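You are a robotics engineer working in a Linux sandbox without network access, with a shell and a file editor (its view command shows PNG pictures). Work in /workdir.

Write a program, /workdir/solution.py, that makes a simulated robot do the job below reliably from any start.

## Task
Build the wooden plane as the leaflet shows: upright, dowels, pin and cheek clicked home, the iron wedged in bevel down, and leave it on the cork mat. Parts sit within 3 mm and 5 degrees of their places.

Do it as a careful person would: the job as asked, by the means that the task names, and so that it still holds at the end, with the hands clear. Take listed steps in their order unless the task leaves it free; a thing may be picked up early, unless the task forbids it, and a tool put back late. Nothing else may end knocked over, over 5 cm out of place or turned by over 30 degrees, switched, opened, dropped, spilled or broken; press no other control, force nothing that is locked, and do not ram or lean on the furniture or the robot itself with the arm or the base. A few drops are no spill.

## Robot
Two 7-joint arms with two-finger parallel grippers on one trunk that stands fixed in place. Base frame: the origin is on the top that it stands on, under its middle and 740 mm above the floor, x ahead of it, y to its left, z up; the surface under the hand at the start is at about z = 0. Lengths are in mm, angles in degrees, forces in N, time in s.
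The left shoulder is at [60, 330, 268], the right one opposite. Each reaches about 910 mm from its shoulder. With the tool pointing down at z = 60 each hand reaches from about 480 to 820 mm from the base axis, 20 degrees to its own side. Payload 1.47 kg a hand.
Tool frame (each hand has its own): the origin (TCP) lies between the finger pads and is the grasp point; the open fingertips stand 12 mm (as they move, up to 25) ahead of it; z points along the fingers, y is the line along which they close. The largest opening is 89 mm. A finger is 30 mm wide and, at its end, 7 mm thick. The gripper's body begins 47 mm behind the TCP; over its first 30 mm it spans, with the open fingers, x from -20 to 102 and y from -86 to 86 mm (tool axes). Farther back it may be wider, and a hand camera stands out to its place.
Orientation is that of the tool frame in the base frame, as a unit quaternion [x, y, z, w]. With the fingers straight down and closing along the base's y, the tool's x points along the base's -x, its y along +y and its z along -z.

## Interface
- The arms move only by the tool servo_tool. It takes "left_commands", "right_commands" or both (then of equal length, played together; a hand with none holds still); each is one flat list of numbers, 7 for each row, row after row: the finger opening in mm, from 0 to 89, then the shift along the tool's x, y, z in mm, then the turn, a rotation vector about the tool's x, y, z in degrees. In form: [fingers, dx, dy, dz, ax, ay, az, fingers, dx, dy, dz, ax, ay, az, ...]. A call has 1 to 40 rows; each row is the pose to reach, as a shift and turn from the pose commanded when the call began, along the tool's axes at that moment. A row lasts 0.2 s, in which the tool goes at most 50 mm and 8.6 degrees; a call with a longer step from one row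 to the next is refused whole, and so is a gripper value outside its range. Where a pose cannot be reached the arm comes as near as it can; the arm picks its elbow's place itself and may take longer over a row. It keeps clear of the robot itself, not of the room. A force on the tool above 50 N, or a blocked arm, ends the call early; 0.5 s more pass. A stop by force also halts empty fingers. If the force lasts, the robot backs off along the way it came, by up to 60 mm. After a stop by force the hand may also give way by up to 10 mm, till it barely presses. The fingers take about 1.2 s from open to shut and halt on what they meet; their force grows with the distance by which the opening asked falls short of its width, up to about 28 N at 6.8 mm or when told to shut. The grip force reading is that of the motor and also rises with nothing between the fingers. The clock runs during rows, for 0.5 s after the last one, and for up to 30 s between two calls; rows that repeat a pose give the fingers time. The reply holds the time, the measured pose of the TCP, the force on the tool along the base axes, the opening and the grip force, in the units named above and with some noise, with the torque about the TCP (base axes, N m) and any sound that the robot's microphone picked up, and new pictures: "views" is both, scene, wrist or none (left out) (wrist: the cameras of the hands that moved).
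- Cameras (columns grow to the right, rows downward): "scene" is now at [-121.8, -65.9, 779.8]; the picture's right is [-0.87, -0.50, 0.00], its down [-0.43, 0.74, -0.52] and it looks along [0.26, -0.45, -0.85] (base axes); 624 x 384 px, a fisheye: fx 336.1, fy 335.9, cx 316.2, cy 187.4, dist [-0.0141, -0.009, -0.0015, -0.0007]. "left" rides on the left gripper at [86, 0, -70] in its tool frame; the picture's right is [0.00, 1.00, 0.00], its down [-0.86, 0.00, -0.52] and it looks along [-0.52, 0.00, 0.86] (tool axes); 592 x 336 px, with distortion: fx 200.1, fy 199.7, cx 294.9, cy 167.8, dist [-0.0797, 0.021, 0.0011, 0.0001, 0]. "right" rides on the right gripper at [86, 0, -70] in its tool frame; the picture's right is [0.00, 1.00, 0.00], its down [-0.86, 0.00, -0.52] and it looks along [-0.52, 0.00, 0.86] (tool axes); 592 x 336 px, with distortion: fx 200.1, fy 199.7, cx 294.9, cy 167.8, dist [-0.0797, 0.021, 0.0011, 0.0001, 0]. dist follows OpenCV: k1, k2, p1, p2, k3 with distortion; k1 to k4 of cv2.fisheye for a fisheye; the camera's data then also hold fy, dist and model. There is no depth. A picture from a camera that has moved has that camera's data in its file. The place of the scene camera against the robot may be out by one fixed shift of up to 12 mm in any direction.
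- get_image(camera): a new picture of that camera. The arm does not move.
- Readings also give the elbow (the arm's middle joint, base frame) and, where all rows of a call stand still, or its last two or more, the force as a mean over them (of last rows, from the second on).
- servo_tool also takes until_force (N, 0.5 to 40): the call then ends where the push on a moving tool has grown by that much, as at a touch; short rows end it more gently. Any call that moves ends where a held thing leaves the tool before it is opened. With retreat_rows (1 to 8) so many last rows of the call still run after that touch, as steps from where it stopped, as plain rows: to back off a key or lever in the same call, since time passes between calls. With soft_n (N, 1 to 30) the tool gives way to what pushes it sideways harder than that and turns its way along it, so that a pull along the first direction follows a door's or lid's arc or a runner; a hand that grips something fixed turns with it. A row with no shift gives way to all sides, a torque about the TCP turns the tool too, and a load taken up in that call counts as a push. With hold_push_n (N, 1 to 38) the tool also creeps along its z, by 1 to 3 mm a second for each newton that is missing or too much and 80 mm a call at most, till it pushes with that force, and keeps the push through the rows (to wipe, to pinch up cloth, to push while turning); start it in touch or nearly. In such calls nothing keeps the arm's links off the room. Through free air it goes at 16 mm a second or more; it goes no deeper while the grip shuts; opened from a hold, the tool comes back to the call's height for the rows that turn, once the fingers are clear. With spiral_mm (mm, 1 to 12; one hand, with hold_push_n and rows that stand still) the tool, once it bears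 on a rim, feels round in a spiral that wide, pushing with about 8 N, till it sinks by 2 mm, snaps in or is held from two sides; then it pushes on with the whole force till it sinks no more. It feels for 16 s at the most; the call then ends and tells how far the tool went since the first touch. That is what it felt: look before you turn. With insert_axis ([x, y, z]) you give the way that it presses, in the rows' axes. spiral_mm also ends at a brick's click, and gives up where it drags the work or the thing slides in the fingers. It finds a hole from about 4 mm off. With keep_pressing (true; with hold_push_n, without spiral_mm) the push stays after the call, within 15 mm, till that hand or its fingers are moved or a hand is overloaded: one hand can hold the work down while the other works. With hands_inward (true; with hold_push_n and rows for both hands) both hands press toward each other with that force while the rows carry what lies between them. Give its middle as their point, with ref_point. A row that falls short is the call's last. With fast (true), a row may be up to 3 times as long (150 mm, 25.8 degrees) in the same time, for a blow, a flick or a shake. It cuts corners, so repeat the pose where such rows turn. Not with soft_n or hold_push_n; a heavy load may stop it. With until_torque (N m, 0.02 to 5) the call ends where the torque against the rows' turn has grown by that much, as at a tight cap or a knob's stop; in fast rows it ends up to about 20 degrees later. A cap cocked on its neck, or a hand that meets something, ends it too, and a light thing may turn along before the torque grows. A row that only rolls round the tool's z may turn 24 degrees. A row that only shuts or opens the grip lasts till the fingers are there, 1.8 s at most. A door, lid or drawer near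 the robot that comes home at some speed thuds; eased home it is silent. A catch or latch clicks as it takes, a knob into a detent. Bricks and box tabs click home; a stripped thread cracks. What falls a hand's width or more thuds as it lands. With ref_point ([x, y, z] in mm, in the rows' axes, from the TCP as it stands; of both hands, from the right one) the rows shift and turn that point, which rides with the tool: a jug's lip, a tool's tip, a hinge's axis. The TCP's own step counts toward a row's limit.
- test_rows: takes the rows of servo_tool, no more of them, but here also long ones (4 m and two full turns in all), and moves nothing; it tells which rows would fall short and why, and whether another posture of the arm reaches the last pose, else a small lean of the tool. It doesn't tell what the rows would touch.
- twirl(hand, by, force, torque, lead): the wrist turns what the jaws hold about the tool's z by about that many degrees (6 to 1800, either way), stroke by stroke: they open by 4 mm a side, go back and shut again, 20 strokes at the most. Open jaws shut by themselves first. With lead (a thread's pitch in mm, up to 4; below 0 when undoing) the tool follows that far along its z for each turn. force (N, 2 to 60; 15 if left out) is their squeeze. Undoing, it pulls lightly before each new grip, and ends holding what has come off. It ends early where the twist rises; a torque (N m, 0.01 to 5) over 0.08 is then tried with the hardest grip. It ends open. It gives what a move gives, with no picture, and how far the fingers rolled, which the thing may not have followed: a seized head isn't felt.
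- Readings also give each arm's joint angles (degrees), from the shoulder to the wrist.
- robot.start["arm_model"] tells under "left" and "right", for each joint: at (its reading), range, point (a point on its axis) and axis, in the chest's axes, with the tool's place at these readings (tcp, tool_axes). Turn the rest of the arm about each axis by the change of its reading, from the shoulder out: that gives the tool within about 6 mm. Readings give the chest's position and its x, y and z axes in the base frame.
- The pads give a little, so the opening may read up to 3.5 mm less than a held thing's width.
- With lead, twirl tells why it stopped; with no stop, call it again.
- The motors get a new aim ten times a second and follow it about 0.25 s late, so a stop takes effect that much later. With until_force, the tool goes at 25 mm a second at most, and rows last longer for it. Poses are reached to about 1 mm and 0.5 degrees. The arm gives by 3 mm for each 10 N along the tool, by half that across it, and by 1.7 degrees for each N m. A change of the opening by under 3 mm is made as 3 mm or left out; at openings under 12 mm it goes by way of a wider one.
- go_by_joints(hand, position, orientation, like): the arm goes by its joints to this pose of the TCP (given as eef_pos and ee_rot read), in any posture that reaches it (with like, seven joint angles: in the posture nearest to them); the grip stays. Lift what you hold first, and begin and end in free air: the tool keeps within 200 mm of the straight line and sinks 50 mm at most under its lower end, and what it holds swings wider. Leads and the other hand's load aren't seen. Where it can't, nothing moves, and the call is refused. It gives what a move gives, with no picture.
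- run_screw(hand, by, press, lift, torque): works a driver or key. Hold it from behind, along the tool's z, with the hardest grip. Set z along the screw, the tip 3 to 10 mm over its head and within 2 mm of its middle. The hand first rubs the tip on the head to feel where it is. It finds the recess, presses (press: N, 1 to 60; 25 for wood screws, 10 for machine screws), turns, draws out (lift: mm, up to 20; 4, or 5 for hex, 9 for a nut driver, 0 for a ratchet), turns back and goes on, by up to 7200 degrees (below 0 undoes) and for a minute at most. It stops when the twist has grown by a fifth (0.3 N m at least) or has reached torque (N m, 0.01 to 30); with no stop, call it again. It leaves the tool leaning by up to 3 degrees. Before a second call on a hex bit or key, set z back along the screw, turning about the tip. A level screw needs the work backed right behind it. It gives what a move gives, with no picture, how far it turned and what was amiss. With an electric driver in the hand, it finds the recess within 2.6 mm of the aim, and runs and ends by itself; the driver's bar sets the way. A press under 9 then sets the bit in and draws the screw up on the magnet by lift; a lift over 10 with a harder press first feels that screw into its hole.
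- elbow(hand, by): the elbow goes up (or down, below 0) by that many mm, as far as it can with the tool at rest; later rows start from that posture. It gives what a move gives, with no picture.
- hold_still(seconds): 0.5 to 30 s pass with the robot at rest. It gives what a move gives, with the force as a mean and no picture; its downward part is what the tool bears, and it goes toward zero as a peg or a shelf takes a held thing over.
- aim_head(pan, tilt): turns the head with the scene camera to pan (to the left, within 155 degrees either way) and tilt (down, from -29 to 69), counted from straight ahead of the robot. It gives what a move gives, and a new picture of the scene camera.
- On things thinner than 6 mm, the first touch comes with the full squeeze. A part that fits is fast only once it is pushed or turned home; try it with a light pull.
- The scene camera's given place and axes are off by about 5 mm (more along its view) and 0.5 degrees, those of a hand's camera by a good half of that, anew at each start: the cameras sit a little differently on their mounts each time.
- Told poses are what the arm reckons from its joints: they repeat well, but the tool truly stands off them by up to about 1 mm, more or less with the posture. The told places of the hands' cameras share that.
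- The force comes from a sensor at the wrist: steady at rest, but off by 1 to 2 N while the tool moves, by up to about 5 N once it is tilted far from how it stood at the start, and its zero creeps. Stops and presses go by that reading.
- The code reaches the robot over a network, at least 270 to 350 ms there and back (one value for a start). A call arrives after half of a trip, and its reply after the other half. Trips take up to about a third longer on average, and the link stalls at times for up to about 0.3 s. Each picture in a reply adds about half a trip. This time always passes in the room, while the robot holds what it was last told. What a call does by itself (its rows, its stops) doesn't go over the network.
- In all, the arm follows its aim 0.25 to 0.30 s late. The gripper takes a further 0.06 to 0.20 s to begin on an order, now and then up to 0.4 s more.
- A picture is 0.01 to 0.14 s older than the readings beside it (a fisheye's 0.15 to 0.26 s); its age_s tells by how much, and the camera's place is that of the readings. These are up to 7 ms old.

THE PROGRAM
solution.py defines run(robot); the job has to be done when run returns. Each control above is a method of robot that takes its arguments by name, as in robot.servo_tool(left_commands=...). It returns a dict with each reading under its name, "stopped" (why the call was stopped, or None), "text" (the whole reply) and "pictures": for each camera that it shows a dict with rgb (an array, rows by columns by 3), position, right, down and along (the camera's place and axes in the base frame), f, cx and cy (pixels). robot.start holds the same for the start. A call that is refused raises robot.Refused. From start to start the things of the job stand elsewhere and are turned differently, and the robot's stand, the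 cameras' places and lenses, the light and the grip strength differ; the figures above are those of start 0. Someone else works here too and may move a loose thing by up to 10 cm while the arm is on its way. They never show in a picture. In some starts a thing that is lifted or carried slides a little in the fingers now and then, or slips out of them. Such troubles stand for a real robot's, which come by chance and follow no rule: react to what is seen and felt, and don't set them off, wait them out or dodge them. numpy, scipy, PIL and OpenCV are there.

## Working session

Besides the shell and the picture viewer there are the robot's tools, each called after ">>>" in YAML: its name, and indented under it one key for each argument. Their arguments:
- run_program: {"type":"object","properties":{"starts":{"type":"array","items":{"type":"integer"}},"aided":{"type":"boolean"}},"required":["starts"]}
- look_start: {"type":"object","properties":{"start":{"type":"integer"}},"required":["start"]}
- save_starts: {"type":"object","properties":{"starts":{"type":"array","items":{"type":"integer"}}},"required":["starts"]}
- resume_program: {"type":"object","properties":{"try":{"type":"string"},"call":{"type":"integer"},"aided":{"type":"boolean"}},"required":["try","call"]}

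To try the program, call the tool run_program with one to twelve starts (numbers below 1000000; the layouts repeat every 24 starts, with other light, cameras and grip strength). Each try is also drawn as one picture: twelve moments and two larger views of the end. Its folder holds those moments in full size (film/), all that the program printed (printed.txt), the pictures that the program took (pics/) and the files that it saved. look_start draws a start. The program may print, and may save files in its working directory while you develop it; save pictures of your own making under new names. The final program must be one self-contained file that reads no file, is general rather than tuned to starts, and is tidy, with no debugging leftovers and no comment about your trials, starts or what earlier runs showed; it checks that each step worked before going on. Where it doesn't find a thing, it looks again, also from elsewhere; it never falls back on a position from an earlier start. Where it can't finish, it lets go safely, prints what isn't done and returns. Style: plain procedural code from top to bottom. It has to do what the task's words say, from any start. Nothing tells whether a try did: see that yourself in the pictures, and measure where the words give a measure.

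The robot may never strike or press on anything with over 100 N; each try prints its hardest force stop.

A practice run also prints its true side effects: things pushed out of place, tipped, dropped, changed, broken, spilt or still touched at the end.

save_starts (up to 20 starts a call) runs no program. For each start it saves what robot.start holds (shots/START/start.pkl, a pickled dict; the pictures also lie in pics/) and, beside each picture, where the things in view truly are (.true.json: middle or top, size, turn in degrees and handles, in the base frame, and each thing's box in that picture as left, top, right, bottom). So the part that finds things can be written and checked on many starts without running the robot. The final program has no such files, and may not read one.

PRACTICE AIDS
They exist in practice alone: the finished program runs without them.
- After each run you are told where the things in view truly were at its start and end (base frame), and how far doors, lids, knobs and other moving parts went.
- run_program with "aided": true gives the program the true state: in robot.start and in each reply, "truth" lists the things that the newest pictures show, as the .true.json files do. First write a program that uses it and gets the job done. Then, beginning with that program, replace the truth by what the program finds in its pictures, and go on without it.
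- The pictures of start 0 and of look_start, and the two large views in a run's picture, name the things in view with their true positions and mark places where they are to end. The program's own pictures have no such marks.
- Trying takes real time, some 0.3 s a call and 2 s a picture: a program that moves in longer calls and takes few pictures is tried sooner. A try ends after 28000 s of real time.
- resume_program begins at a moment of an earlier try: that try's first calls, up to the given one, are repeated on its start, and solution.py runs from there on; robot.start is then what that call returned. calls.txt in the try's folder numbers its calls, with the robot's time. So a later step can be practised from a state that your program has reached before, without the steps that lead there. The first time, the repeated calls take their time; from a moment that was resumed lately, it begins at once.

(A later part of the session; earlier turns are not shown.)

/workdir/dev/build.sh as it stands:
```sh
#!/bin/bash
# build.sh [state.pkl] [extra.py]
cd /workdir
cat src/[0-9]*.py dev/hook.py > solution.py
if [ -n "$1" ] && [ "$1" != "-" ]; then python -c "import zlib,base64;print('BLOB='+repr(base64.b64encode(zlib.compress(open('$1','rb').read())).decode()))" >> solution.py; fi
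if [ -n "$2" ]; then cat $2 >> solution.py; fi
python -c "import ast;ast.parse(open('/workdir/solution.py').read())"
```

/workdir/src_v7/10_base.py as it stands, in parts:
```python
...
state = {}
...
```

```bash
cd /workdir; cat src/20_cam* src/30_holes* src/40_outline*
```

```text
# ---------------------------------------------------------------- the hand camera

def look():
    """A new picture of the hand camera, taken at rest."""
    told = state["robot"].get_image(camera="right")["pictures"]["right"]
    pose = shift(*told["position"])
    pose[:3, :3] = np.array([told["right"], told["down"], told["along"]], float).T
    return develop({"rgb": np.asarray(told["rgb"], np.float32), "told": pose, "tool": state["tool"],
                    "lens": np.array([told["f"], told["fy"], told["cx"], told["cy"]], float),
                    "dist": np.array(told["dist"], float), "width": state["width"]})


def develop(picture):
    """Adds the tint of each pixel, and a mask of the pixels that the hand itself does not cover."""
    logs = np.log(cv2.GaussianBlur(picture["rgb"], (0, 0), 0.7) + 4)
    tint = np.dstack([logs[..., 0] - logs[..., 1], logs[..., 1] - logs[..., 2]])
    if "blue" not in state:
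        bluest = np.median(tint[tint.sum(-1) < np.percentile(tint.sum(-1), 15)], 0)
        state["blue"] = np.median(tint[np.linalg.norm(tint - bluest, axis=-1) < 0.1], 0)
    picture["tint"] = tint - state["blue"]
    picture["clear"] = np.pad(np.ones(np.array(tint.shape[:2]) - 4, np.float32), 2)
    picture["clear"][int(project(picture, apply(picture["tool"], [38, 0, -52]))[1]) - 2:] = 0
    half, tip = picture["width"] / 2, tip_ahead(picture["width"])
    profiles = [[(half - 1, tip + 1), (half + 8, tip + 1), (half - 1, tip - 45), (half + 16, tip - 45)],
                [(half - 1, tip - 40), (half + 22, tip - 36), (min(half, 20) - 1, -52), (half + 36, -52)]]
    for profile, side in itertools.product(profiles, (-1, 1)):
        picture = masked(picture, apply(picture["tool"], [(x, side * y, z) for x in (-17, 18) for y, z in profile]))
    return picture


def masked(picture, corners):
    """The picture with a convex solid taken out of its clear pixels."""
    hull = cv2.convexHull(project(picture, corners).astype(np.int32))
    clear = cv2.fillConvexPoly(picture["clear"].copy(), hull, 0)
    return {**picture, "clear": cv2.polylines(clear, [hull], True, 0, 4)}


def camera_pose(picture, mount=None):
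    mount = state["mount"] if mount is None else mount
    return picture["told"] @ shift(*mount[:3]) @ turn(*mount[3:])


def project(picture, points, mount=None):
    """The pixels of points in the base frame; those outside the lens' field land far off."""
    local = apply(inverse(camera_pose(picture, mount)), points)
    depth = np.maximum(local[..., 2], 1e-3)
    x, y = np.clip(local[..., 0] / depth, -3, 3), np.clip(local[..., 1] / depth, -3, 3)
    k1, k2, p1, p2, k3 = picture["dist"]
    r2 = x * x + y * y
    radial = 1 + k1 * r2 + k2 * r2 ** 2 + k3 * r2 ** 3
    fx, fy, cx, cy = picture["lens"]
    return np.stack([fx * (x * radial + 2 * p1 * x * y + p2 * (r2 + 2 * x * x)) + cx,
                     fy * (y * radial + p1 * (r2 + 2 * y * y) + 2 * p2 * x * y) + cy], -1)


def sample(image, pixels):
    """The image's values at pixels of any shape; 0 outside of it."""
    pixels = np.asarray(pixels, np.float32)
    grid = pixels.reshape(-1, pixels.shape[-2], 2)
    values = cv2.remap(image, grid[..., 0], grid[..., 1], cv2.INTER_LINEAR)
    return values.reshape(pixels.shape[:-1] + image.shape[2:])


def plane_grid(pose, half_x, half_y, step):
    """Points of a regular grid in the x-y plane of a pose, with y along the rows."""
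    x, y = np.meshgrid(np.arange(-half_x, half_x + 1e-6, step), np.arange(-half_y, half_y + 1e-6, step))
    return apply(pose, np.stack([x, y, np.zeros_like(x)], -1))


def likeness(picture, name):
    """For each pixel, from 0 to 1, how much its tint is that of the named thing."""
    if name == "wedge":
        return np.clip((picture["tint"][..., 0] - 0.85) / 0.15, 0, 1).astype(np.float32)
    if name == "pin":
        return np.clip((picture["tint"] @ [-1, 1] - 0.28) / 0.12, 0, 1).astype(np.float32)
    if name in ("body", "upright"):
        return np.max([likeness(picture, part) for part in ("cherry", "heel", "walnut")], axis=0)
    tint = np.array(TINTS[name], np.float32)
    spread = 0.05 + 0.09 * np.linalg.norm(tint)
    return np.exp(-(np.linalg.norm(picture["tint"] - tint, axis=-1) / spread) ** 4 / 2).astype(np.float32)


def share(picture, name, points):
    """How much of the points is in view, and how much of that has the named thing's tint."""
    pixels = project(picture, points)
    clear = sample(picture["clear"], pixels)
    return float(clear.mean()), float((sample(likeness(picture, name), pixels) * clear).sum() / (clear.sum() + 1e-6))


def inner_points(outline, height, inset=3.0):
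    """Points spread over the inside of an outline."""
    outline = np.array(outline, np.float32)
    (x0, y0), (x1, y1) = outline.min(0), outline.max(0)
    return np.array([(x, y, height) for x in np.arange(x0, x1, 3.0) for y in np.arange(y0, y1, 3.0)
                     if cv2.pointPolygonTest(outline, (float(x), float(y)), True) >= inset])


# ---------------------------------------------------------------- parts with holes

def hole_centre(picture, pose, radius):
    """The middle of a dark hole near the origin of pose, in that pose's x-y plane, or None."""
    red = np.ascontiguousarray(picture["rgb"][..., 0])
    pixel = np.linalg.norm(pose[:3, 3] - picture["told"][:3, 3]) / picture["lens"][0]
    rim = radius + 1.2 + 1.2 * pixel
    local = plane_grid(np.eye(4), rim + 2, rim + 2, 0.4)
    distance = np.linalg.norm(local, axis=-1)
    for _ in range(6):
        patch = sample(red, project(picture, apply(pose, local)))
        ring = patch[(distance > rim) & (distance < rim + 2)]
        light, dark = np.median(ring), np.percentile(patch[distance < radius], 15)
        if dark > 0.6 * light - 2:
            return None
        weight = np.clip((0.75 * light + 0.25 * dark - patch) / (0.5 * (light - dark)), 0, 1) * (distance < rim)
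        miss = (local * weight[..., None]).sum((0, 1)) / weight.sum()
        pose = pose @ shift(*miss)
    seen = np.sqrt(weight.sum() * 0.16 / np.pi)
    if abs(seen - radius) > 0.9 + 0.3 * pixel or np.percentile(ring, 4) < 0.55 * light or np.linalg.norm(miss) > 0.2:
        return None
    return pose[:3, 3]


def holes_at(picture, height, near, reach):
    """All holes in wood that the picture shows at this height, within reach of near."""
    grid = plane_grid(shift(near[0], near[1], height), reach, reach, 1.0)
    view = sample(picture["rgb"], project(picture, grid))
    red = cv2.GaussianBlur(view[..., 0], (0, 0), 1.0)
    distance = np.hypot(*np.mgrid[-9:10, -9:10])
    ring = cv2.erode(red, ((distance > 7.4) & (distance < 8.6)).astype(np.uint8))
    darkness = (cv2.GaussianBlur(red, (0, 0), 1.5) + 2) / (ring + 1e-3)
    warm = cv2.blur(view[..., 0], (17, 17)) > 1.15 * cv2.blur(view[..., 2], (17, 17))
    lowest = (darkness == cv2.erode(darkness, np.ones((9, 9), np.uint8))) & (darkness < 0.75) & warm
    holes = []
    for point in grid[lowest]:
        centre = hole_centre(picture, shift(*point), 4.5)
        if centre is not None and all(np.linalg.norm(centre - other) > 4 for other in holes):
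            holes.append(centre)
    return np.array(holes).reshape(-1, 3)


def align(model, seen, height):
    """The flat pose that best lays the model's points on the seen ones."""
    model, seen = model[:, 0] + 1j * model[:, 1], seen[:, 0] + 1j * seen[:, 1]
    spin = np.vdot(model - model.mean(), seen - seen.mean())
    origin = seen.mean() - model.mean() * spin / abs(spin)
    return flat(origin.real, origin.imag, height, np.degrees(np.angle(spin)))


def hole_patterns(holes, pattern, slack):
    """Flat poses that lay the pattern on the holes, each with its (pattern index, hole) pairs."""
    found = {}
    for (i, j), (a, b) in itertools.product(itertools.combinations(range(len(pattern)), 2),
                                            itertools.permutations(range(len(holes)), 2)):
        if abs(np.linalg.norm(pattern[i] - pattern[j]) - np.linalg.norm(holes[a] - holes[b])) > 2 * slack:
            continue
        pose = align(pattern[[i, j]], holes[[a, b]], 0)
        gaps = np.linalg.norm(apply(pose, np.c_[pattern, np.zeros(len(pattern))])[:, None, :2] - holes[:, :2], axis=-1)
        pairs = tuple((k, int(gaps[k].argmin())) for k in range(len(pattern)) if gaps[k].min() < 1.5 * slack)
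        if len(pairs) >= 2:
            found[pairs] = align(pattern[[k for k, _ in pairs]], holes[[h for _, h in pairs]], 0)
    return [(pose, [(k, holes[h]) for k, h in pairs]) for pairs, pose in found.items()]


def find_wood(picture, name, near, reach, foot, slack=1.2):
    """A wooden part lying at height foot: its pose and the holes seen of it, or None."""
    part = WOOD[name]
    holes = holes_at(picture, foot + part["thick"], near, reach)
    face = inner_points(part["outline"], part["thick"])
    best, best_score = None, 0.0
    for pose, pairs in hole_patterns(holes, HOLES[part["holes"]], slack):
        if len(pairs) >= min(3, len(part["holes"])):
            in_view, alike = share(picture, name, apply(raised(pose, foot), face))
            score = alike + 0.05 * len(pairs)
            if in_view > 0.5 and alike > (0.3 if len(pairs) > 3 else 0.6) and score > best_score:
                best, best_score = (raised(pose, foot), pairs), score
    return best


def fit_mount(sightings, pose):
    """Fits the camera's mount to the cherry cheek's holes as (picture, hole, pixel); gives the miss in pixels."""
    def misses(values):
        part = flat(values[6], values[7], pose[2, 3], values[8])
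        gaps = [project(picture, apply(part, [*HOLES[hole], 9]), values[:6]) - pixel
                for picture, hole, pixel in sightings]
        return np.r_[np.concatenate(gaps), 0.2 * values[:6] / [4, 4, 4, 0.4, 0.4, 0.4]]

    fit = least_squares(misses, np.r_[state["mount"], pose[:2, 3], yaw_of(pose)], loss="soft_l1", f_scale=0.4)
    state["mount"] = fit.x[:6]
    return float(np.sqrt(np.mean(fit.fun[:-6] ** 2)))


# ---------------------------------------------------------------- things by their outlines

def silhouette(picture, corners, pose):
    """Points along the outline that a convex solid shows, and their outward directions in the picture."""
    local = apply(inverse(camera_pose(picture)) @ pose, corners)
    rays = local[:, :2] / np.maximum(local[:, 2:], 1.0)
    hull = corners[cv2.convexHull(rays.astype(np.float32), returnPoints=False)[:, 0]]
    points, ahead = [], []
    for start, end in zip(hull, np.roll(hull, -1, 0)):
        count = int(np.ceil(np.linalg.norm(end - start) / 2.5))
        points += [start + (end - start) * (k + 0.5) / count for k in range(count)]
        ahead += [unit(end - start)] * count
    points = np.array(points)
    along = project(picture, apply(pose, points + ahead)) - project(picture, apply(pose, points))
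    along /= np.linalg.norm(along, axis=1, keepdims=True) + 1e-9
    return points, np.c_[along[:, 1], -along[:, 0]]


def hidden(points, eye, corners):
    """Which of the points a convex solid hides from the eye."""
    planes = ConvexHull(corners).equations
    slope = (points - eye) @ planes[:, :3].T + 1e-9
    crossing = -(planes[:, :3] @ eye + planes[:, 3] + 0.3) / slope
    return np.where(slope < 0, crossing, 0).max(1) < np.where(slope > 0, crossing, 1).min(1).clip(max=1)


def edges_near(picture, alike, pixels, normals, reach):
    """Where along each normal the thing's tint ends, in pixels, whether it clearly does, and whether it is in view."""
    steps = np.arange(-reach - 4, reach + 4.1, 0.5)
    lines = pixels[:, None] + steps[:, None] * normals[:, None]
    tint, colour = sample(alike, lines), sample(picture["rgb"], lines)
    places = np.arange(8, len(steps) - 8)
    fall = tint[:, places[:, None] - [3, 4, 5, 6]].mean(2) - tint[:, places[:, None] + [3, 4, 5, 6]].mean(2)
    best = places[(fall - 0.01 * np.abs(steps[places])).argmax(1)]
    rows, window = np.arange(len(pixels))[:, None], best[:, None] + np.arange(-4, 5)
    slope = np.square(colour[rows, window + 1] - colour[rows, window - 1]).sum(2) ** 2 + 1e-6
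    clear = sample(picture["clear"], lines)[rows, window].min(1) > 0.9
    return (slope * steps[window]).sum(1) / slope.sum(1), clear & (fall.max(1) > 0.5), clear


def edges_seen(picture, alike, solids, pose, reach):
    """Rows of (point on the solids' outline, its normal in the picture, the edge's place along that), and how many could be seen."""
    found, in_view, eye = [], 0, apply(inverse(pose), picture["told"][:3, 3])
    for name, corners in solids:
        points, normals = silhouette(picture, corners, pose)
        shown = ~np.any([hidden(points, eye, other) for _, other in solids], axis=0)
        pixels = project(picture, apply(pose, points))
        offsets, good, clear = edges_near(picture, alike[name], pixels, normals, reach)
        found.append(np.c_[points, normals, (pixels * normals).sum(1) + offsets][good & shown])
        in_view += np.sum(clear & shown)
    return np.vstack(found), in_view


def fit_outline(pictures, solids, pose, tilting=False):
    """Moves a pose till its solids, as (name, corners), lie on what is seen; also gives the share that fits."""
    def moved(values):
        return pose @ (shift(*values[:3]) @ turn(*values[3:]) if tilting else flat(*values[:2], 0, values[2]))

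    def misses(values):
        gaps = [(project(picture, apply(moved(values), rows[:, :3])) * rows[:, 3:5]).sum(1) - rows[:, 5]
                for picture, rows in zip(pictures, found)]
        return np.r_[np.concatenate(gaps), 0.05 * values]

    count = 6 if tilting else 3
    alikes = [{name: likeness(picture, name) for name, _ in solids} for picture in pictures]
    for reach in (7, 4, 2, 2):
        found, in_view = zip(*(edges_seen(picture, alike, solids, pose, reach) for picture, alike in zip(pictures, alikes)))
        if sum(map(len, found)) < 10:
            return pose, 0.0
        fit = least_squares(misses, np.zeros(count), loss="cauchy", f_scale=reach / 4)
        pose = moved(fit.x)
    return pose, float(np.sum(np.abs(fit.fun[:-count]) < 1) / sum(in_view))


def middle_of(outline):
    return np.r_[(np.min(outline, 0) + np.max(outline, 0)) / 2, 0.0]


def places_for(picture, name, outline, height, near, reach, count=2):
    """The flat poses, at height 0, in which an outline at that height best covers its tint, as (score, pose)."""
    step, middle = 3.0, middle_of(outline)
    outline = np.c_[outline, np.zeros(len(outline))] - middle
    size = int(np.linalg.norm(outline, axis=1).max() / step) + 4
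    grid = plane_grid(shift(near[0], near[1], height), reach + size * step, reach + size * step, step)
    pixels = project(picture, grid)
    view = sample(picture["clear"], pixels) * (2 * sample(likeness(picture, name), pixels) - 1)
    yaws, scores = np.arange(-180, 180, 4.0), []
    for yaw in yaws:
        inside = np.zeros((2 * size + 1, 2 * size + 1), np.uint8)
        corners = apply(turn(z=yaw), outline)[:, :2] / step + size
        cv2.fillConvexPoly(inside, np.round(corners * 16).astype(np.int32), 1, shift=4)
        rim = cv2.dilate(inside, np.ones((7, 7), np.uint8)) - inside
        scores.append(cv2.matchTemplate(view, (inside / inside.sum() - 0.5 * rim / rim.sum()).astype(np.float32),
                                        cv2.TM_CCORR))
    scores, places = np.array(scores), []
    for _ in range(count):
        k, row, column = np.unravel_index(scores.argmax(), scores.shape)
        if scores[k, row, column] > 0.3:
            places.append((float(scores[k, row, column]),
                           flat(*grid[row + size, column + size, :2], 0, yaws[k]) @ shift(*-middle)))
        scores[np.abs(wrap(yaws - yaws[k])) < 25, max(row - 8, 0):row + 9, max(column - 8, 0):column + 9] = -1
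    return places
```

```bash
cd /workdir; cat src/50_find* src/55_rod* src/57_loose*
```

```text
# ---------------------------------------------------------------- finding things

STAND = shift(0, 29, 0) @ turn(x=90)
BED = shift(20, 0, 0) @ turn(y=45)
MAT = prism(rectangle(128, 123), 0, MAT_TOP)
HALF_REST = [prism(rectangle(45, 35), -16, -12)] + [prism(rectangle(5, 35), -12, 0) + [x, 0, 0] for x in (-26, 26)]
BLADES = {
    "iron": np.array([(x, y, z) for y in (-19, 19) for x, z in ((-62, 0), (-62, 4), (55, 0), (62, 4))], float),
    "wedge": np.array([(x, y, z) for y in (-19, 19) for x, z in ((-45, 0), (-45, 19), (45, 0), (45, 2))], float),
}


def wood_solid(name, foot=0.0):
    return name, prism(WOOD[name]["outline"], foot, foot + WOOD[name]["thick"])


def shape_of(name):
    """A thing's solids, and the outline that it shows from above with that outline's height."""
    if name in WOOD:
        return [wood_solid(name)], WOOD[name]["outline"], WOOD[name]["thick"]
    if name == "block":
        return [(name, prism(rectangle(82, 22), 0, 24))], rectangle(82, 22), 24
    if name in BLADES:
        return [(name, BLADES[name])], rectangle(BLADES[name][:, 0].max(), 19), BLADES[name][:, 2].mean() * 2
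    if name == "upright":
        return [(tint, apply(STAND, corners)) for tint, corners in state["built"]], rectangle(95, 29), 40
    top = max(corners[:, 2].max() for tint, corners in state["built"] if tint in WOOD)
    return state["built"], WOOD["cherry"]["outline"], (9 + top) / 2


def laid(name, pose):
    """A pose brought to the height of what the thing lies on there: the blades' rest, the mat or the table."""
    middle = apply(inverse(state["at"]["mat"]) @ pose, middle_of(shape_of(name)[1]))
    foot = REST_TOP if pose[2, 3] > REST_TOP - 1 else MAT_TOP if np.abs(middle[:2]).max() < 125 else 0.0
    return raised(pose, foot - pose[2, 3])


def stamp_darkness(picture, pose):
    """How dark a line lies across the iron near its end at -x, where the butt bears the maker's name on top."""
    lines = sample(picture["rgb"], project(picture, plane_grid(pose @ shift(-51.5, 0, 4), 7, 13, 0.5))).mean((0, 2))
    return float(np.max(np.minimum(lines[:-16], lines[16:]) - lines[8:-8]) / (np.median(lines) + 1))


def on_holes(picture, pose, holes):
    """A pose shifted so that its empty holes, as points in its frame, lie on those that are seen."""
    places = [pose @ shift(*hole) for hole in holes]
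    misses = [seen - place[:3, 3] for place in places if (seen := hole_centre(picture, place, 4.5)) is not None]
    log("   hole misses", np.array(misses)[:, :2].ravel() if misses else None)
    return shift(*np.median(misses, 0)) @ pose if misses else pose


def spot(picture, name, guess):
    """The exact pose of a thing that lies near a guess, or None."""
    solids, outline, top = shape_of(name)
    near = apply(guess, middle_of(outline))
    if state["held"]:
        picture = masked(picture, apply(picture["tool"], state["held"]["corners"]))
    if name in WOOD:
        found = find_wood(picture, name, near, 130, guess[2, 3])
        return found and found[0]
    starts = [guess] + [laid(name, raised(pose, foot)) for foot in ((REST_TOP, 0) if name in BLADES else [guess[2, 3]])
                        for _, pose in places_for(picture, name, outline, foot + top, near, 120)]
    shapes = [solids] + ([[(name, prism(outline, top - 0.5, top))]] if name == "block" else [])
    pose, fitting = max((fit_outline([picture], shape, start) for shape in shapes for start in starts), key=lambda fit: fit[1])
    log("   spot", name, pose[:3, 3], "%.2f share %.2f" % (yaw_of(pose), fitting))
    if fitting < {"iron": 0.6, "wedge": 0.6, "upright": 0.27}.get(name, 0.35):
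        return None
    other_way = pose @ turn(z=180)
    if name == "iron":
        pose = max((pose, fit_outline([picture], solids, other_way)[0]), key=lambda way: stamp_darkness(picture, way))
        return pose if stamp_darkness(picture, pose) > 0.025 else None
    if name == "block":
        empty = [(slot, 0, 24) for number, slot in enumerate(SLOTS) if number not in state["in block"]]
        return on_holes(picture, other_way if apart(pose, guess)[1] > 90 else pose, empty)
    if name == "body":
        return on_holes(picture, pose, [(*hole, 9) for hole in HOLES[len(solids) - 1:]])
    return pose


def survey(bearings):
    """Takes pictures of the table from points round the arm's column."""
    state["survey"] = []
    for bearing in bearings:
        travel(polar(bearing, 250 if abs(bearing) > 30 else 210, 240, 0, -10))
        state["survey"].append(look())


def guesses_for(name):
    """The likeliest places of a thing in the survey's pictures."""
    _, outline, top = shape_of(name)
    places, guesses, foot = [], [], REST_TOP if name in BLADES else MAT_TOP / 2
    for picture in state["survey"]:
        places += places_for(picture, name, outline, foot + top, picture["tool"][:2, 3], 220)
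    for _, pose in sorted(places, key=lambda place: -place[0]):
        middle = apply(pose, [middle_of(outline)])
        is_new = all(np.linalg.norm(middle - apply(other, middle_of(outline))) > 40 for other in guesses)
        if is_new and room_at(middle)[0] > 15 and np.linalg.norm(middle[0, :2] - COLUMN) < 480:
            guesses.append(laid(name, raised(pose, foot)))
    return guesses[:3]


def places_of(name):
    """Where a thing was last seen, or else its likeliest places."""
    return [state["at"][name]] if name in state["at"] else guesses_for(name)


def behind_mast(tool, height):
    """Whether the mast hides the place of a grip from the camera that hovers over it."""
    low, high = MAST[0]
    around = np.c_[tool[:2, 3] + ring(30, 8), np.full(8, tool[2, 3])]
    return hidden(around, apply(raised(tool, height), CAMERA), np.array(list(itertools.product(*zip(low, high))))).any()


def hover_over(pose, grips, target, height):
    """Brings the hand over the easiest grip that the arm reaches, and gives that grip, or None."""
    places = [pose] if target is None else [pose, target]
    costs = grip_costs(grips, places, 68) if len(grips) != 1 else np.zeros(1)
    costs = costs + [30 * behind_mast(pose @ grip, height) for grip in grips]
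    log("   costs", np.array(costs))
    for rank in np.argsort(costs)[:16]:
        grip, hover = grips[rank], raised(pose @ grips[rank], height)
        if (costs[rank] < 150 and room_at(apply(hover, hand_corners(state["opening"]))).min() > 3
                and all(reach_of(place @ grip) != "not at all" for place in places) and travel(hover, pose @ grip)):
            return grip
    return None


def search(name, grips, target, height):
    """Looks for a thing and hovers over it; gives its pose and a grip that also suits the target, or None."""
    state["opening"] = state["opening"] if state["held"] else 89
    guesses = places_of(name)
    for bearings in ((80, 45, 0, -45, -85), (-100, -65, -25, 25, 65), None):
        for guess in guesses:
            for _ in range(4):
                grip = hover_over(guess, grips, target, height)
                pose = None if grip is None else spot(look(), name, guess)
                if pose is None:
                    break
                log("   found", name, pose[:3, 3], "%.2f" % yaw_of(pose), truth_of(name, pose))
                distance, angle = apart(pose, guess)
                guess = state["at"][name] = laid(name, pose)
                if distance < 12 and angle < 8 and abs(guess[2, 3] - pose[2, 3]) < 0.1:
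                    return pose, grip
        if bearings:
            survey(bearings)
            guesses = guesses_for(name)
    return None


def drag(name):
    """Draws a wooden part that cannot be gripped where it lies toward easy reach, under the shut fingertips."""
    points = inner_points(WOOD[name]["outline"], WOOD[name]["thick"], 16)
    found = search(name, [pinch(*point, yaw, lean, 0) for point in points[[len(points) // 2, 0, -1]]
                          for lean in (0, -25, 25) for yaw in range(0, 360, 45)], None, 90)
    if found:
        tool = found[0] @ found[1]
        x, y = tool[:2, 3] - COLUMN
        bearing = np.clip(np.degrees(np.arctan2(y, x)), -90, 65)
        pull = (polar(bearing, 180 + 0.9 * abs(bearing), tool[2, 3]) - tool)[:3, 3]
        pull *= min(1.0, 70 / np.linalg.norm(pull))
        set_fingers(0)
        move(raised(tool, 15))
        if feel(raised(tool, -8), 6, 1):
            follow([state["aim"]] * 8 + between(state["aim"], shift(*pull) @ state["aim"], 4), hold_push_n=7)
        move(raised(state["tool"], 90))
        state["at"][name] = shift(*pull) @ found[0]
    return bool(found)


def locate(name, grips, target=None, height=100.0):
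    """Finds a thing, hovers over it, and gives its pose and a grip that also suits the target."""
    found = search(name, grips, target, height)
    if found is None and name in WOOD and drag(name):
        found = search(name, grips, target, height)
    if found is None:
        raise Setback(f"the {name} was not found within reach")
    return found


def find_surroundings():
    """Finds the leaflet's foot and the mat."""
    board = [(x, y + back, z) for x in (-LEAFLET_HALF, LEAFLET_HALF) for back in (0, 2)
             for y, z in ((0, 0), (LEAFLET_DEPTH, LEAFLET_HEIGHT))]
    for bearing in (0, 20, -20):
        travel(polar(bearing, 205, 270, 0, -15))
        picture = look()
        feet = places_for(picture, "leaflet", rectangle(LEAFLET_HALF, 5), 0, COLUMN + [320, 0], 180, 1)
        mats = places_for(picture, "cork", rectangle(125, 125), MAT_TOP, COLUMN + [105, 0], 120, 1)
        if feet and mats:
            foot, mat = feet[0][1], mats[0][1]
            foot = foot @ turn(z=0 if foot[0, 1] > 0 else 180) @ shift(0, -5, 0)
            state["at"]["leaflet"] = fit_outline([picture], [("leaflet", np.array(board))], foot)[0]
            mat = mat @ turn(z=-90 * round(yaw_of(mat) / 90))
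            state["at"]["mat"] = fit_outline([picture], [("cork", MAT)], mat)[0]
            return
    raise Setback("the leaflet and the mat were not found")


def calibrate():
    """Finds how the camera sits on its mount, from views of the cherry cheek's holes from five sides."""
    for _ in range(3):
        sightings, views, cheek = [], 0, None
        for x, y, z, yaw, lean in ((205, 0, 230, 180, 0), (200, -20, 110, -90, 0), (200, 70, 200, -90, 25),
                                   (200, -70, 200, 90, 25), (200, 20, 110, 90, 0)):
            travel(shift(COLUMN[0] + x, COLUMN[1] + y, z) @ down(yaw, lean))
            picture = look()
            found = find_wood(picture, "cherry", state["at"]["mat"][:2, 3], 220, MAT_TOP, 2.5)
            if found:
                cheek, views = found[0], views + 1
                sightings += [(picture, hole, project(picture, point)) for hole, point in found[1]]
        if views >= 3:
            miss = fit_mount(sightings, cheek)
            log("   mount", views, miss, state["mount"])
            if miss < 0.45:
                state["at"]["cherry"] = cheek
                return
            state["mount"] = np.zeros(6)
    raise Setback("the cherry cheek was not seen well enough to check the camera on it")


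# ---------------------------------------------------------------- a rod that has left the fingers

def rod_solid(number):
    name, radius = ("pin", 5) if number == 4 else ("dowel", 4)
    return name, prism(ring(radius, 16), 0, ROD)


def placed_solids(apart_from=None):
    """The solids, in the base frame, of the body, the block with its rods, the rest and the parts that wait."""
    body, block = "upright" if "upright" in state["at"] else "body", state["at"]["block"]
    things = [(state["at"][body], shape_of(body)[0]), (block, shape_of("block")[0])]
    things += [(block @ shift(SLOTS[number], 0, 8), [rod_solid(number)]) for number in state["in block"]]
    others = {"heel", "toe", "walnut", *BLADES} - {apart_from, *dict(state["built"])}
    things += [(pose, shape_of(name)[0]) for name in sorted(others) for pose in places_of(name)[:1]]
    sites = [pose for name in BLADES for pose in ([state["sites"][name]] if name in state["sites"] else places_of(name)[:1])]
    things += [(pose, [("rest", corners) for corners in HALF_REST]) for pose in sites if pose[2, 3] > REST_TOP - 1]
    return [(name, apply(pose, corners)) for pose, solids in things for name, corners in solids]


def depth_in(corners, points):
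    """How deep each of the points lies in a convex solid; below 0 outside of it."""
    planes = ConvexHull(corners).equations
    return -(points @ planes[:, :3].T + planes[:, 3]).max(-1)


def streaks(picture, name):
    """For each pixel, how much it looks like part of a thin thing of the named tint."""
    narrow, wide = (cv2.morphologyEx(likeness(picture, name), cv2.MORPH_OPEN,
                                     cv2.getStructuringElement(cv2.MORPH_ELLIPSE, (size, size))) for size in (3, 19))
    return np.clip((narrow - wide) / (1 - 0.7 * wide), 0, 1)


def along_axis(middle, axis):
    """The pose of a rod with this middle and axis: its origin is at the lower end and its y is level."""
    axis = axis if axis[2] >= 0 else -axis
    return (flat(*middle, np.degrees(np.arctan2(axis[1], axis[0]))) @ turn(y=np.degrees(np.arccos(min(axis[2], 1.0))))
            @ shift(0, 0, -ROD / 2))


def rod_in(pictures, number, near):
    """The pose of a loose rod that pictures from several sides show round a point, or None."""
    if len(pictures) < 2:
        return None
    name, solids = rod_solid(number)[0], placed_solids()
    for corners in [corners for other, corners in solids if other == name]:
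        pictures = [masked(picture, corners) for picture in pictures]
    sharp = [streaks(picture, name) for picture in pictures]
    soft = [cv2.GaussianBlur(streak, (0, 0), 2.5) for streak in sharp]

    def seen(maps, points):
        """The maps' values at the points, and where they are in view."""
        pixels = [project(picture, points) for picture in pictures]
        return (np.array([sample(values, at) for values, at in zip(maps, pixels)]),
                np.array([sample(picture["clear"], at) > 0.9 for picture, at in zip(pictures, pixels)]))

    def agreed(points):
        values, clear = seen(sharp, points)
        return np.where(clear, values, 1).min(0) * (clear.sum(0) >= 2) * (points[..., 2] > 0)

    def score_of(middles, axis):
        """A standing rod's foot lies in shade, so less of it has to be seen."""
        return agreed(middles[:, None] + np.linspace(-26, 26, 14)[:, None] * axis).mean(1) * (1.35 if abs(axis[2]) > 0.99 else 1)

    space = np.vstack([plane_grid(shift(near[0], near[1], z), 140, 140, 2.5) for z in np.arange(4, 64, 4)])
    points = space[agreed(space) > 0.5]
    points = points[room_at(points) > np.where(points[:, 2] > 14, 10, 2)]
    points = points[np.all([depth_in(corners, points) < -2.5 for _, corners in solids], axis=0)]
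    points = points[::len(points) // 1500 + 1]
    if len(points) == 0:
        return None
    axes = np.array([(turn(z=yaw) @ turn(y=tilt))[:3, 2] for tilt in range(0, 91, 10)
                     for yaw in np.linspace(0, 360, int(36 * np.sin(np.radians(tilt))) + 1, endpoint=False)])
    scores = np.array([score_of(points, axis) for axis in axes])
    axis, point = np.unravel_index(scores.argmax(), scores.shape)
    line, wider = np.r_[points[point], 20 * axes[axis]], np.arange(-37.0, 38.0)[:, None]
    weights = seen(soft, line[:3] + wider * axes[axis])[1] * np.sign(ROD / 2 - np.abs(wider.T))
    line = minimize(lambda line: -np.sum(seen(soft, line[:3] + wider * unit(line[3:]))[0] * weights), line,
                    method="Nelder-Mead", options={"initial_simplex": line + np.vstack([np.zeros(6), 2 * np.eye(6)])}).x
    score = (scores.max() + score_of(line[None, :3], unit(line[3:]))[0]) / 2
    log("      rod", line[:3], unit(line[3:]), "%.2f" % score)
    return along_axis(line[:3], unit(line[3:])) if score > 0.72 else None


def views_round(point, height):
    """Pictures of a point of the table from up to three sides."""
    x, y = point[:2] - COLUMN
    bearing, radius = np.degrees(np.arctan2(y, x)), np.clip(np.hypot(x, y), 190, 420)
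    views = [polar(bearing, radius, height, yaw, -10) for yaw in (-70, 0, 70)]
    return [look() for view in views if room_at(apply(view, hand_corners(89))).min() > 3 and travel(view)]


def seek(finder, which, middle, places, height):
    """Looks round each place in turn, then all over the table, till the finder gives a loose part's pose."""
    state["opening"] = 89
    for place in places + [polar(bearing, 260, 0) for bearing in (0, 35, -35, 70, -70, 100)]:
        pose = finder(views_round(place[:3, 3], height), which, place[:3, 3])
        if pose is not None:
            point = apply(pose, middle)
            far = np.linalg.norm((point - place[:3, 3])[:2]) > 80
            closer = finder(views_round(point, height), which, point) if far else None
            return pose if closer is None else closer
    return None


def tops_of_things(apart_from=None):
    """Points all over the tops of the things among which a part may have fallen."""
    solids = [corners for _, corners in placed_solids(apart_from)] + [apply(state["at"]["mat"], MAT)]
    return np.vstack([inner_points(cv2.convexHull(corners[:, :2].astype(np.float32))[:, 0], corners[:, 2].max(), 0)
                      for corners in solids])


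def free_of(tops, tools, opening, floor=25):
    """Those of the tool poses in which the hand meets neither these tops nor the table; its body stays above floor."""
    half, tip, corners = opening / 2, tip_ahead(opening), hand_corners(opening)
    body, finger = corners[corners[:, 2] < 0], [(half, tip), (half + 8, tip), (half, -47), (half + 25, -47)]
    hand = [body] + [[(x, side * y, z) for x in (-17, 17) for y, z in finger] for side in (-1, 1)]
    hand += [state["held"]["corners"]] if state["held"] else []
    return [tool for tool in tools if apply(tool, body)[:, 2].min() > floor and apply(tool, corners)[:, 2].min() > -3
            and all(depth_in(part, apply(inverse(raised(tool, 2.5)), tops)).max() < 0 for part in hand)]


# ---------------------------------------------------------------- a larger part that has left the fingers

def patch_maps(picture, name):
    """Where large patches have the thing's tint, and how far each pixel lies from their rims (4 where unseen)."""
    disc, clear = cv2.getStructuringElement(cv2.MORPH_ELLIPSE, (5, 5)), (picture["clear"] > 0.9).astype(np.uint8)
    patch = (cv2.medianBlur(likeness(picture, name), 5) > 0.75).astype(np.uint8)
    patch = cv2.morphologyEx(cv2.morphologyEx(patch, cv2.MORPH_OPEN, disc), cv2.MORPH_CLOSE, disc, iterations=2)
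    rim = (cv2.dilate(patch, np.ones((3, 3), np.uint8)) - patch) * clear
    distance = np.minimum(cv2.distanceTransform(1 - rim, cv2.DIST_L2, 3), 10)
    return np.where(clear, patch, 0.6).astype(np.float32), np.where(clear, distance, 4).astype(np.float32)


def outline_misfit(pictures, maps, corners):
    """For each set of a convex solid's corners, how many pixels its outline lies off the patches on average."""
    misfit = np.maximum(-corners[..., 2].min(1) - 1, 0)
    for picture, (patch, distance) in zip(pictures, maps):
        pixels = project(picture, corners)
        hull = np.take_along_axis(pixels, (pixels @ ring(1, 24).T).argmax(1)[..., None], 1)
        sides = np.roll(hull, -1, 1) - hull
        lengths = np.linalg.norm(sides, axis=-1)
        off = np.mean([sample(distance - 4, hull + sides * along) + 4 for along in (0.1, 0.37, 0.63, 0.9)], 0)
        bare = 0.4 - sample(patch - 0.6, 0.7 * hull + 0.3 * pixels.mean(1, keepdims=True))
        misfit += ((off * lengths).sum(1) / (lengths.sum(1) + 1e-6) + 6 * bare.mean(1)) / len(pictures)
    return misfit


def tumbled_pose(pictures, name, near):
    """The pose of a part that may lie any way round, from pictures of several sides round a point, or None."""
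    if len(pictures) < 2:
        return None
    corners, chance = shape_of(name)[0][0][1], np.random.default_rng(0)
    for other, solid in placed_solids(name):
        if TINTS.get(other) == TINTS.get(name) and other in WOOD:
            pictures = [masked(picture, solid) for picture in pictures]
    maps, middle = [patch_maps(picture, name) for picture in pictures], corners.mean(0)
    space = np.vstack([plane_grid(shift(near[0], near[1], z), 200, 200, 4) for z in np.arange(2, 100, 5)])
    votes = np.array([sample(patch, project(picture, space)) for picture, (patch, _) in zip(pictures, maps)])
    points = space[(votes.min(0) > 0.5) & (votes.max(0) > 0.9)]
    points = points[room_at(points) > 5]
    if len(points) == 0:
        return None

    def judged(places, turns):
        misfit = outline_misfit(pictures, maps, places[:, None] + (corners - middle) @ turns.inv().as_matrix())
        return misfit + 10 * (turns.as_matrix()[:, 2, 2] < 0) * (name not in ("heel", "toe"))

    places, turns = chance.choice(points, 20000), Rotation.random(20000, chance)
    best = np.argsort(judged(places, turns))[:200]
    for size in np.geomspace(1, 0.03, 40):
        parents, steps = np.repeat(best, 10), size * np.tile(np.linspace(0, 1, 10), len(best))[:, None]
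        places = places[parents] + 12 * steps * chance.normal(size=(len(parents), 3))
        turns = Rotation.from_rotvec(0.4 * steps * chance.normal(size=(len(parents), 3))) * turns[parents]
        misfits = judged(places, turns)
        best = misfits.reshape(-1, 10).argmin(1) + 10 * np.arange(len(best))
    starts = []
    for k in best[np.argsort(misfits[best])]:
        start = shift(*places[k]) @ turn(*turns[k].as_rotvec(degrees=True))
        if len(starts) < 10 and all(max(apart(start, other)) > 15 for other in starts):
            starts.append(start)
    solids = [(name, corners)]
    pose, fitting = max((fit_outline(pictures, solids, start @ shift(*-middle), True) for start in starts), key=lambda fit: fit[1])
    log("      tumbled", name, apply(pose, middle), "yaw %d tilt %d share %.2f" % (yaw_of(pose), np.degrees(np.arccos(min(pose[2, 2], 1))), fitting), truth_of(name, pose))
    if name == "iron":
        pose = max((pose, pose @ turn(z=180)), key=lambda way: sum(stamp_darkness(picture, way) for picture in pictures))
    if pose[2, 2] > 0.95:
        feet = (0, MAT_TOP, MAT_TOP + WOOD[name]["seat"] if name in WOOD else REST_TOP)
        levels = [flat(*apply(pose, middle)[:2], foot, yaw_of(pose)) @ shift(*-middle[:2], 0) for foot in feet]
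        level = max((fit_outline(pictures, solids, start) for start in levels), key=lambda fit: fit[1])
        log("      level", level[0][:3, 3], "%.2f" % level[1])
        pose, fitting = level if level[1] > fitting - 0.06 else (pose, fitting)
    return pose if fitting > 0.55 and room_at(apply(pose, [middle]))[0] > 8 else None
```

```bash
cd /workdir; python - <<'E'
import glob
f=glob.glob('src/60_steps*')[0]
t=open(f).read()
t=t.replace('''        if sunk > 1.5 or np.linalg.norm(state["force"]) > 26:
''','''        if np.linalg.norm(state["force"]) > np.interp(sunk, (1.5, 3.5), (26, 0)):
''')
t=t.replace('''or the held wedge in till it is tight or has reached its place."""''','''or the held wedge in till it is tight; past its place, more gently."""''')
open(f,'w').write(t)
E
grep -n "np.interp(sunk" src/60*; dev/build.sh; cat dev/hook.py | head -80
```

```text
409:        if np.linalg.norm(state["force"]) > np.interp(sunk, (1.5, 3.5), (26, 0)):


# ---- development only
import pickle as _pk, os as _os, builtins as _bi
np.set_printoptions(precision=2,suppress=True,linewidth=200)
def log(*a):
    with open('log.txt','a') as f: _bi.print(*a,file=f)
_look=look
def look():
    import sys
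    p=_look()
    state['n']=state.get('n',0)+1
    q={k:v for k,v in p.items() if k not in('tint','clear')}; q['blue']=state['blue']; q['rgb']=p['rgb'].astype(np.uint8); q['mount']=state['mount'].copy(); q['truth']=state.get('truth')
    f=sys._getframe(1); q['tag']=f.f_code.co_name+'<'+f.f_back.f_code.co_name
    q['known']={k:v for k,v in state.get('at',{}).items()}; q['held']=state['held']; q['in block']=set(state['in block']); q['step']=state.get('step'); q['built']=list(state.get('built',[]))
    _pk.dump(q,open('p%03d.pkl'%state['n'],'wb'))
    p['n']=state['n']
    log('   look',state['n'],q['tag'])
    return p
class _Spy:
    def __init__(s,r,k=0): s._r=r; s.start=r.start; s.Refused=r.Refused; s.k=k
    def __getattr__(s,name):
        fn=getattr(s._r,name)
        def call(**kw):
            import sys
            f=sys._getframe(1); names=[]
            while f and len(names)<5 and f.f_code.co_name!='run':
                if f.f_code.co_name not in('follow','glide','<genexpr>','<listcomp>'): names.append(f.f_code.co_name)
                f=f.f_back
            s.k+=1
            try: r=fn(**kw)
            except Exception as e:
                log(s.k,name,'REFUSED',e); raise
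            if r.get('truth'): state['truth']=r['truth']
            if 'right_eef_pos' in r:
                extra={k:v for k,v in r.items() if not k.startswith(('left','right','chest','head','stopped')) and k not in('text','time','stopped','truth','pictures')}
                st=(r['stopped'] or '').replace('(right hand)','')
                st='TOUCH' if 'as much as was asked' in st else st[:200]
                log(s.k,'<'.join(names[:3]),{k:round(float(v)) if isinstance(v,float) else v for k,v in kw.items() if k not in('right_commands','left_commands','position','orientation','like','hand')} or '','t%.0f'%r['time'],r['right_eef_pos'],'F',r['right_wrist_force'],'w',r['right_width'],'q',' '.join('%d'%v for v in r['right_joint angles']),st,extra or '')
            elif name=='test_rows' and 'fall short' in r['text']: log(s.k,'test',r['text'][:300].replace('\n',' '))
            return r
        return call
def dump(tag):
    d={k:v for k,v in state.items() if k not in('robot','reply','truth')}; d['k']=state['robot'].k
    d['survey']=[{**p,'rgb':p['rgb'].astype(np.uint8),'tint':None,'clear':None} for p in d.get('survey',[])]
    _pk.dump(d,open('state_%s.pkl'%tag,'wb')); log('== dump',tag,'after call',state['robot'].k)
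def restore(robot,blob):
    import base64,zlib
    state.update(_pk.loads(zlib.decompress(base64.b64decode(blob)))); state['robot']=_Spy(robot,state['k'])
    state['survey']=[develop({**p,'rgb':p['rgb'].astype(np.float32)}) for p in state['survey']]
    state.setdefault('sites',{})
    aim=state['aim']; take_in(robot.start); state['aim']=aim
_NAMES={'cherry':'cherry plane cheek','body':'cherry plane cheek','upright':'cherry plane cheek','heel':'heel block','toe':'toe block','walnut':'walnut plane cheek','block':'dowel block','iron':'thick plane iron','wedge':'plane wedge'}
def truth_of(name,pose):
    for t in state.get('truth') or []:
        if t['name']==_NAMES[name]:
            m=np.array([0,24.5,0]) if name=='upright' else middle_of(shape_of(name)[1])
            return 'ERR %s %.1f'%((apply(pose,m)-t['centre'])[:2],wrap(yaw_of(pose)-t['yaw']))
    return ''
def watch():
    out=[]
    for t in state.get('truth') or []:
        if 'centre' in t and t['name'] in list(_NAMES.values())+['plane dowel','brass cross pin'] and np.linalg.norm(np.array(t['centre'])-state['tool'][:3,3])<75:
            out.append('%s %s rel %s yaw %d tilt %d z %s'%(t['name'],t['centre'],np.array(t['centre'])-state['tool'][:3,3],t['yaw'],t['tilt'],t['foot_top_z']))
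    log('   WATCH',' | '.join(out))
def watch_all():
    log('   ALL',' | '.join('%s %s yaw %d tilt %d z %s'%(t['name'],t['centre'],t['yaw'],t['tilt'],t['foot_top_z']) for t in state.get('truth') or [] if 'centre' in t and t['name'] in list(_NAMES.values())+['plane dowel','brass cross pin'] and np.linalg.norm(np.array(t['centre'])[:2]-state['tool'][:2,3])<130))
def run(robot):
    import traceback
    first=-1
    if 'BLOB' in globals(): restore(robot,BLOB); first=state['step']+1
    else: note_start(_Spy(robot))
    try:
        for k in range(first,min(len(STEPS)-1,globals().get('LAST',99)+1)):
            state['step']=k; state['tried']=[]; title,action,*args=STEPS[k+1]; log('==== STEP',k,title)
            t0=globals().get('FIRST_TRY',0) if k==first else 0
            for state['tries'] in range(t0,t0+globals().get('TRIES',8)):
                try:
                    if state['tries']: clear_hand()
                    action(*args); break
```

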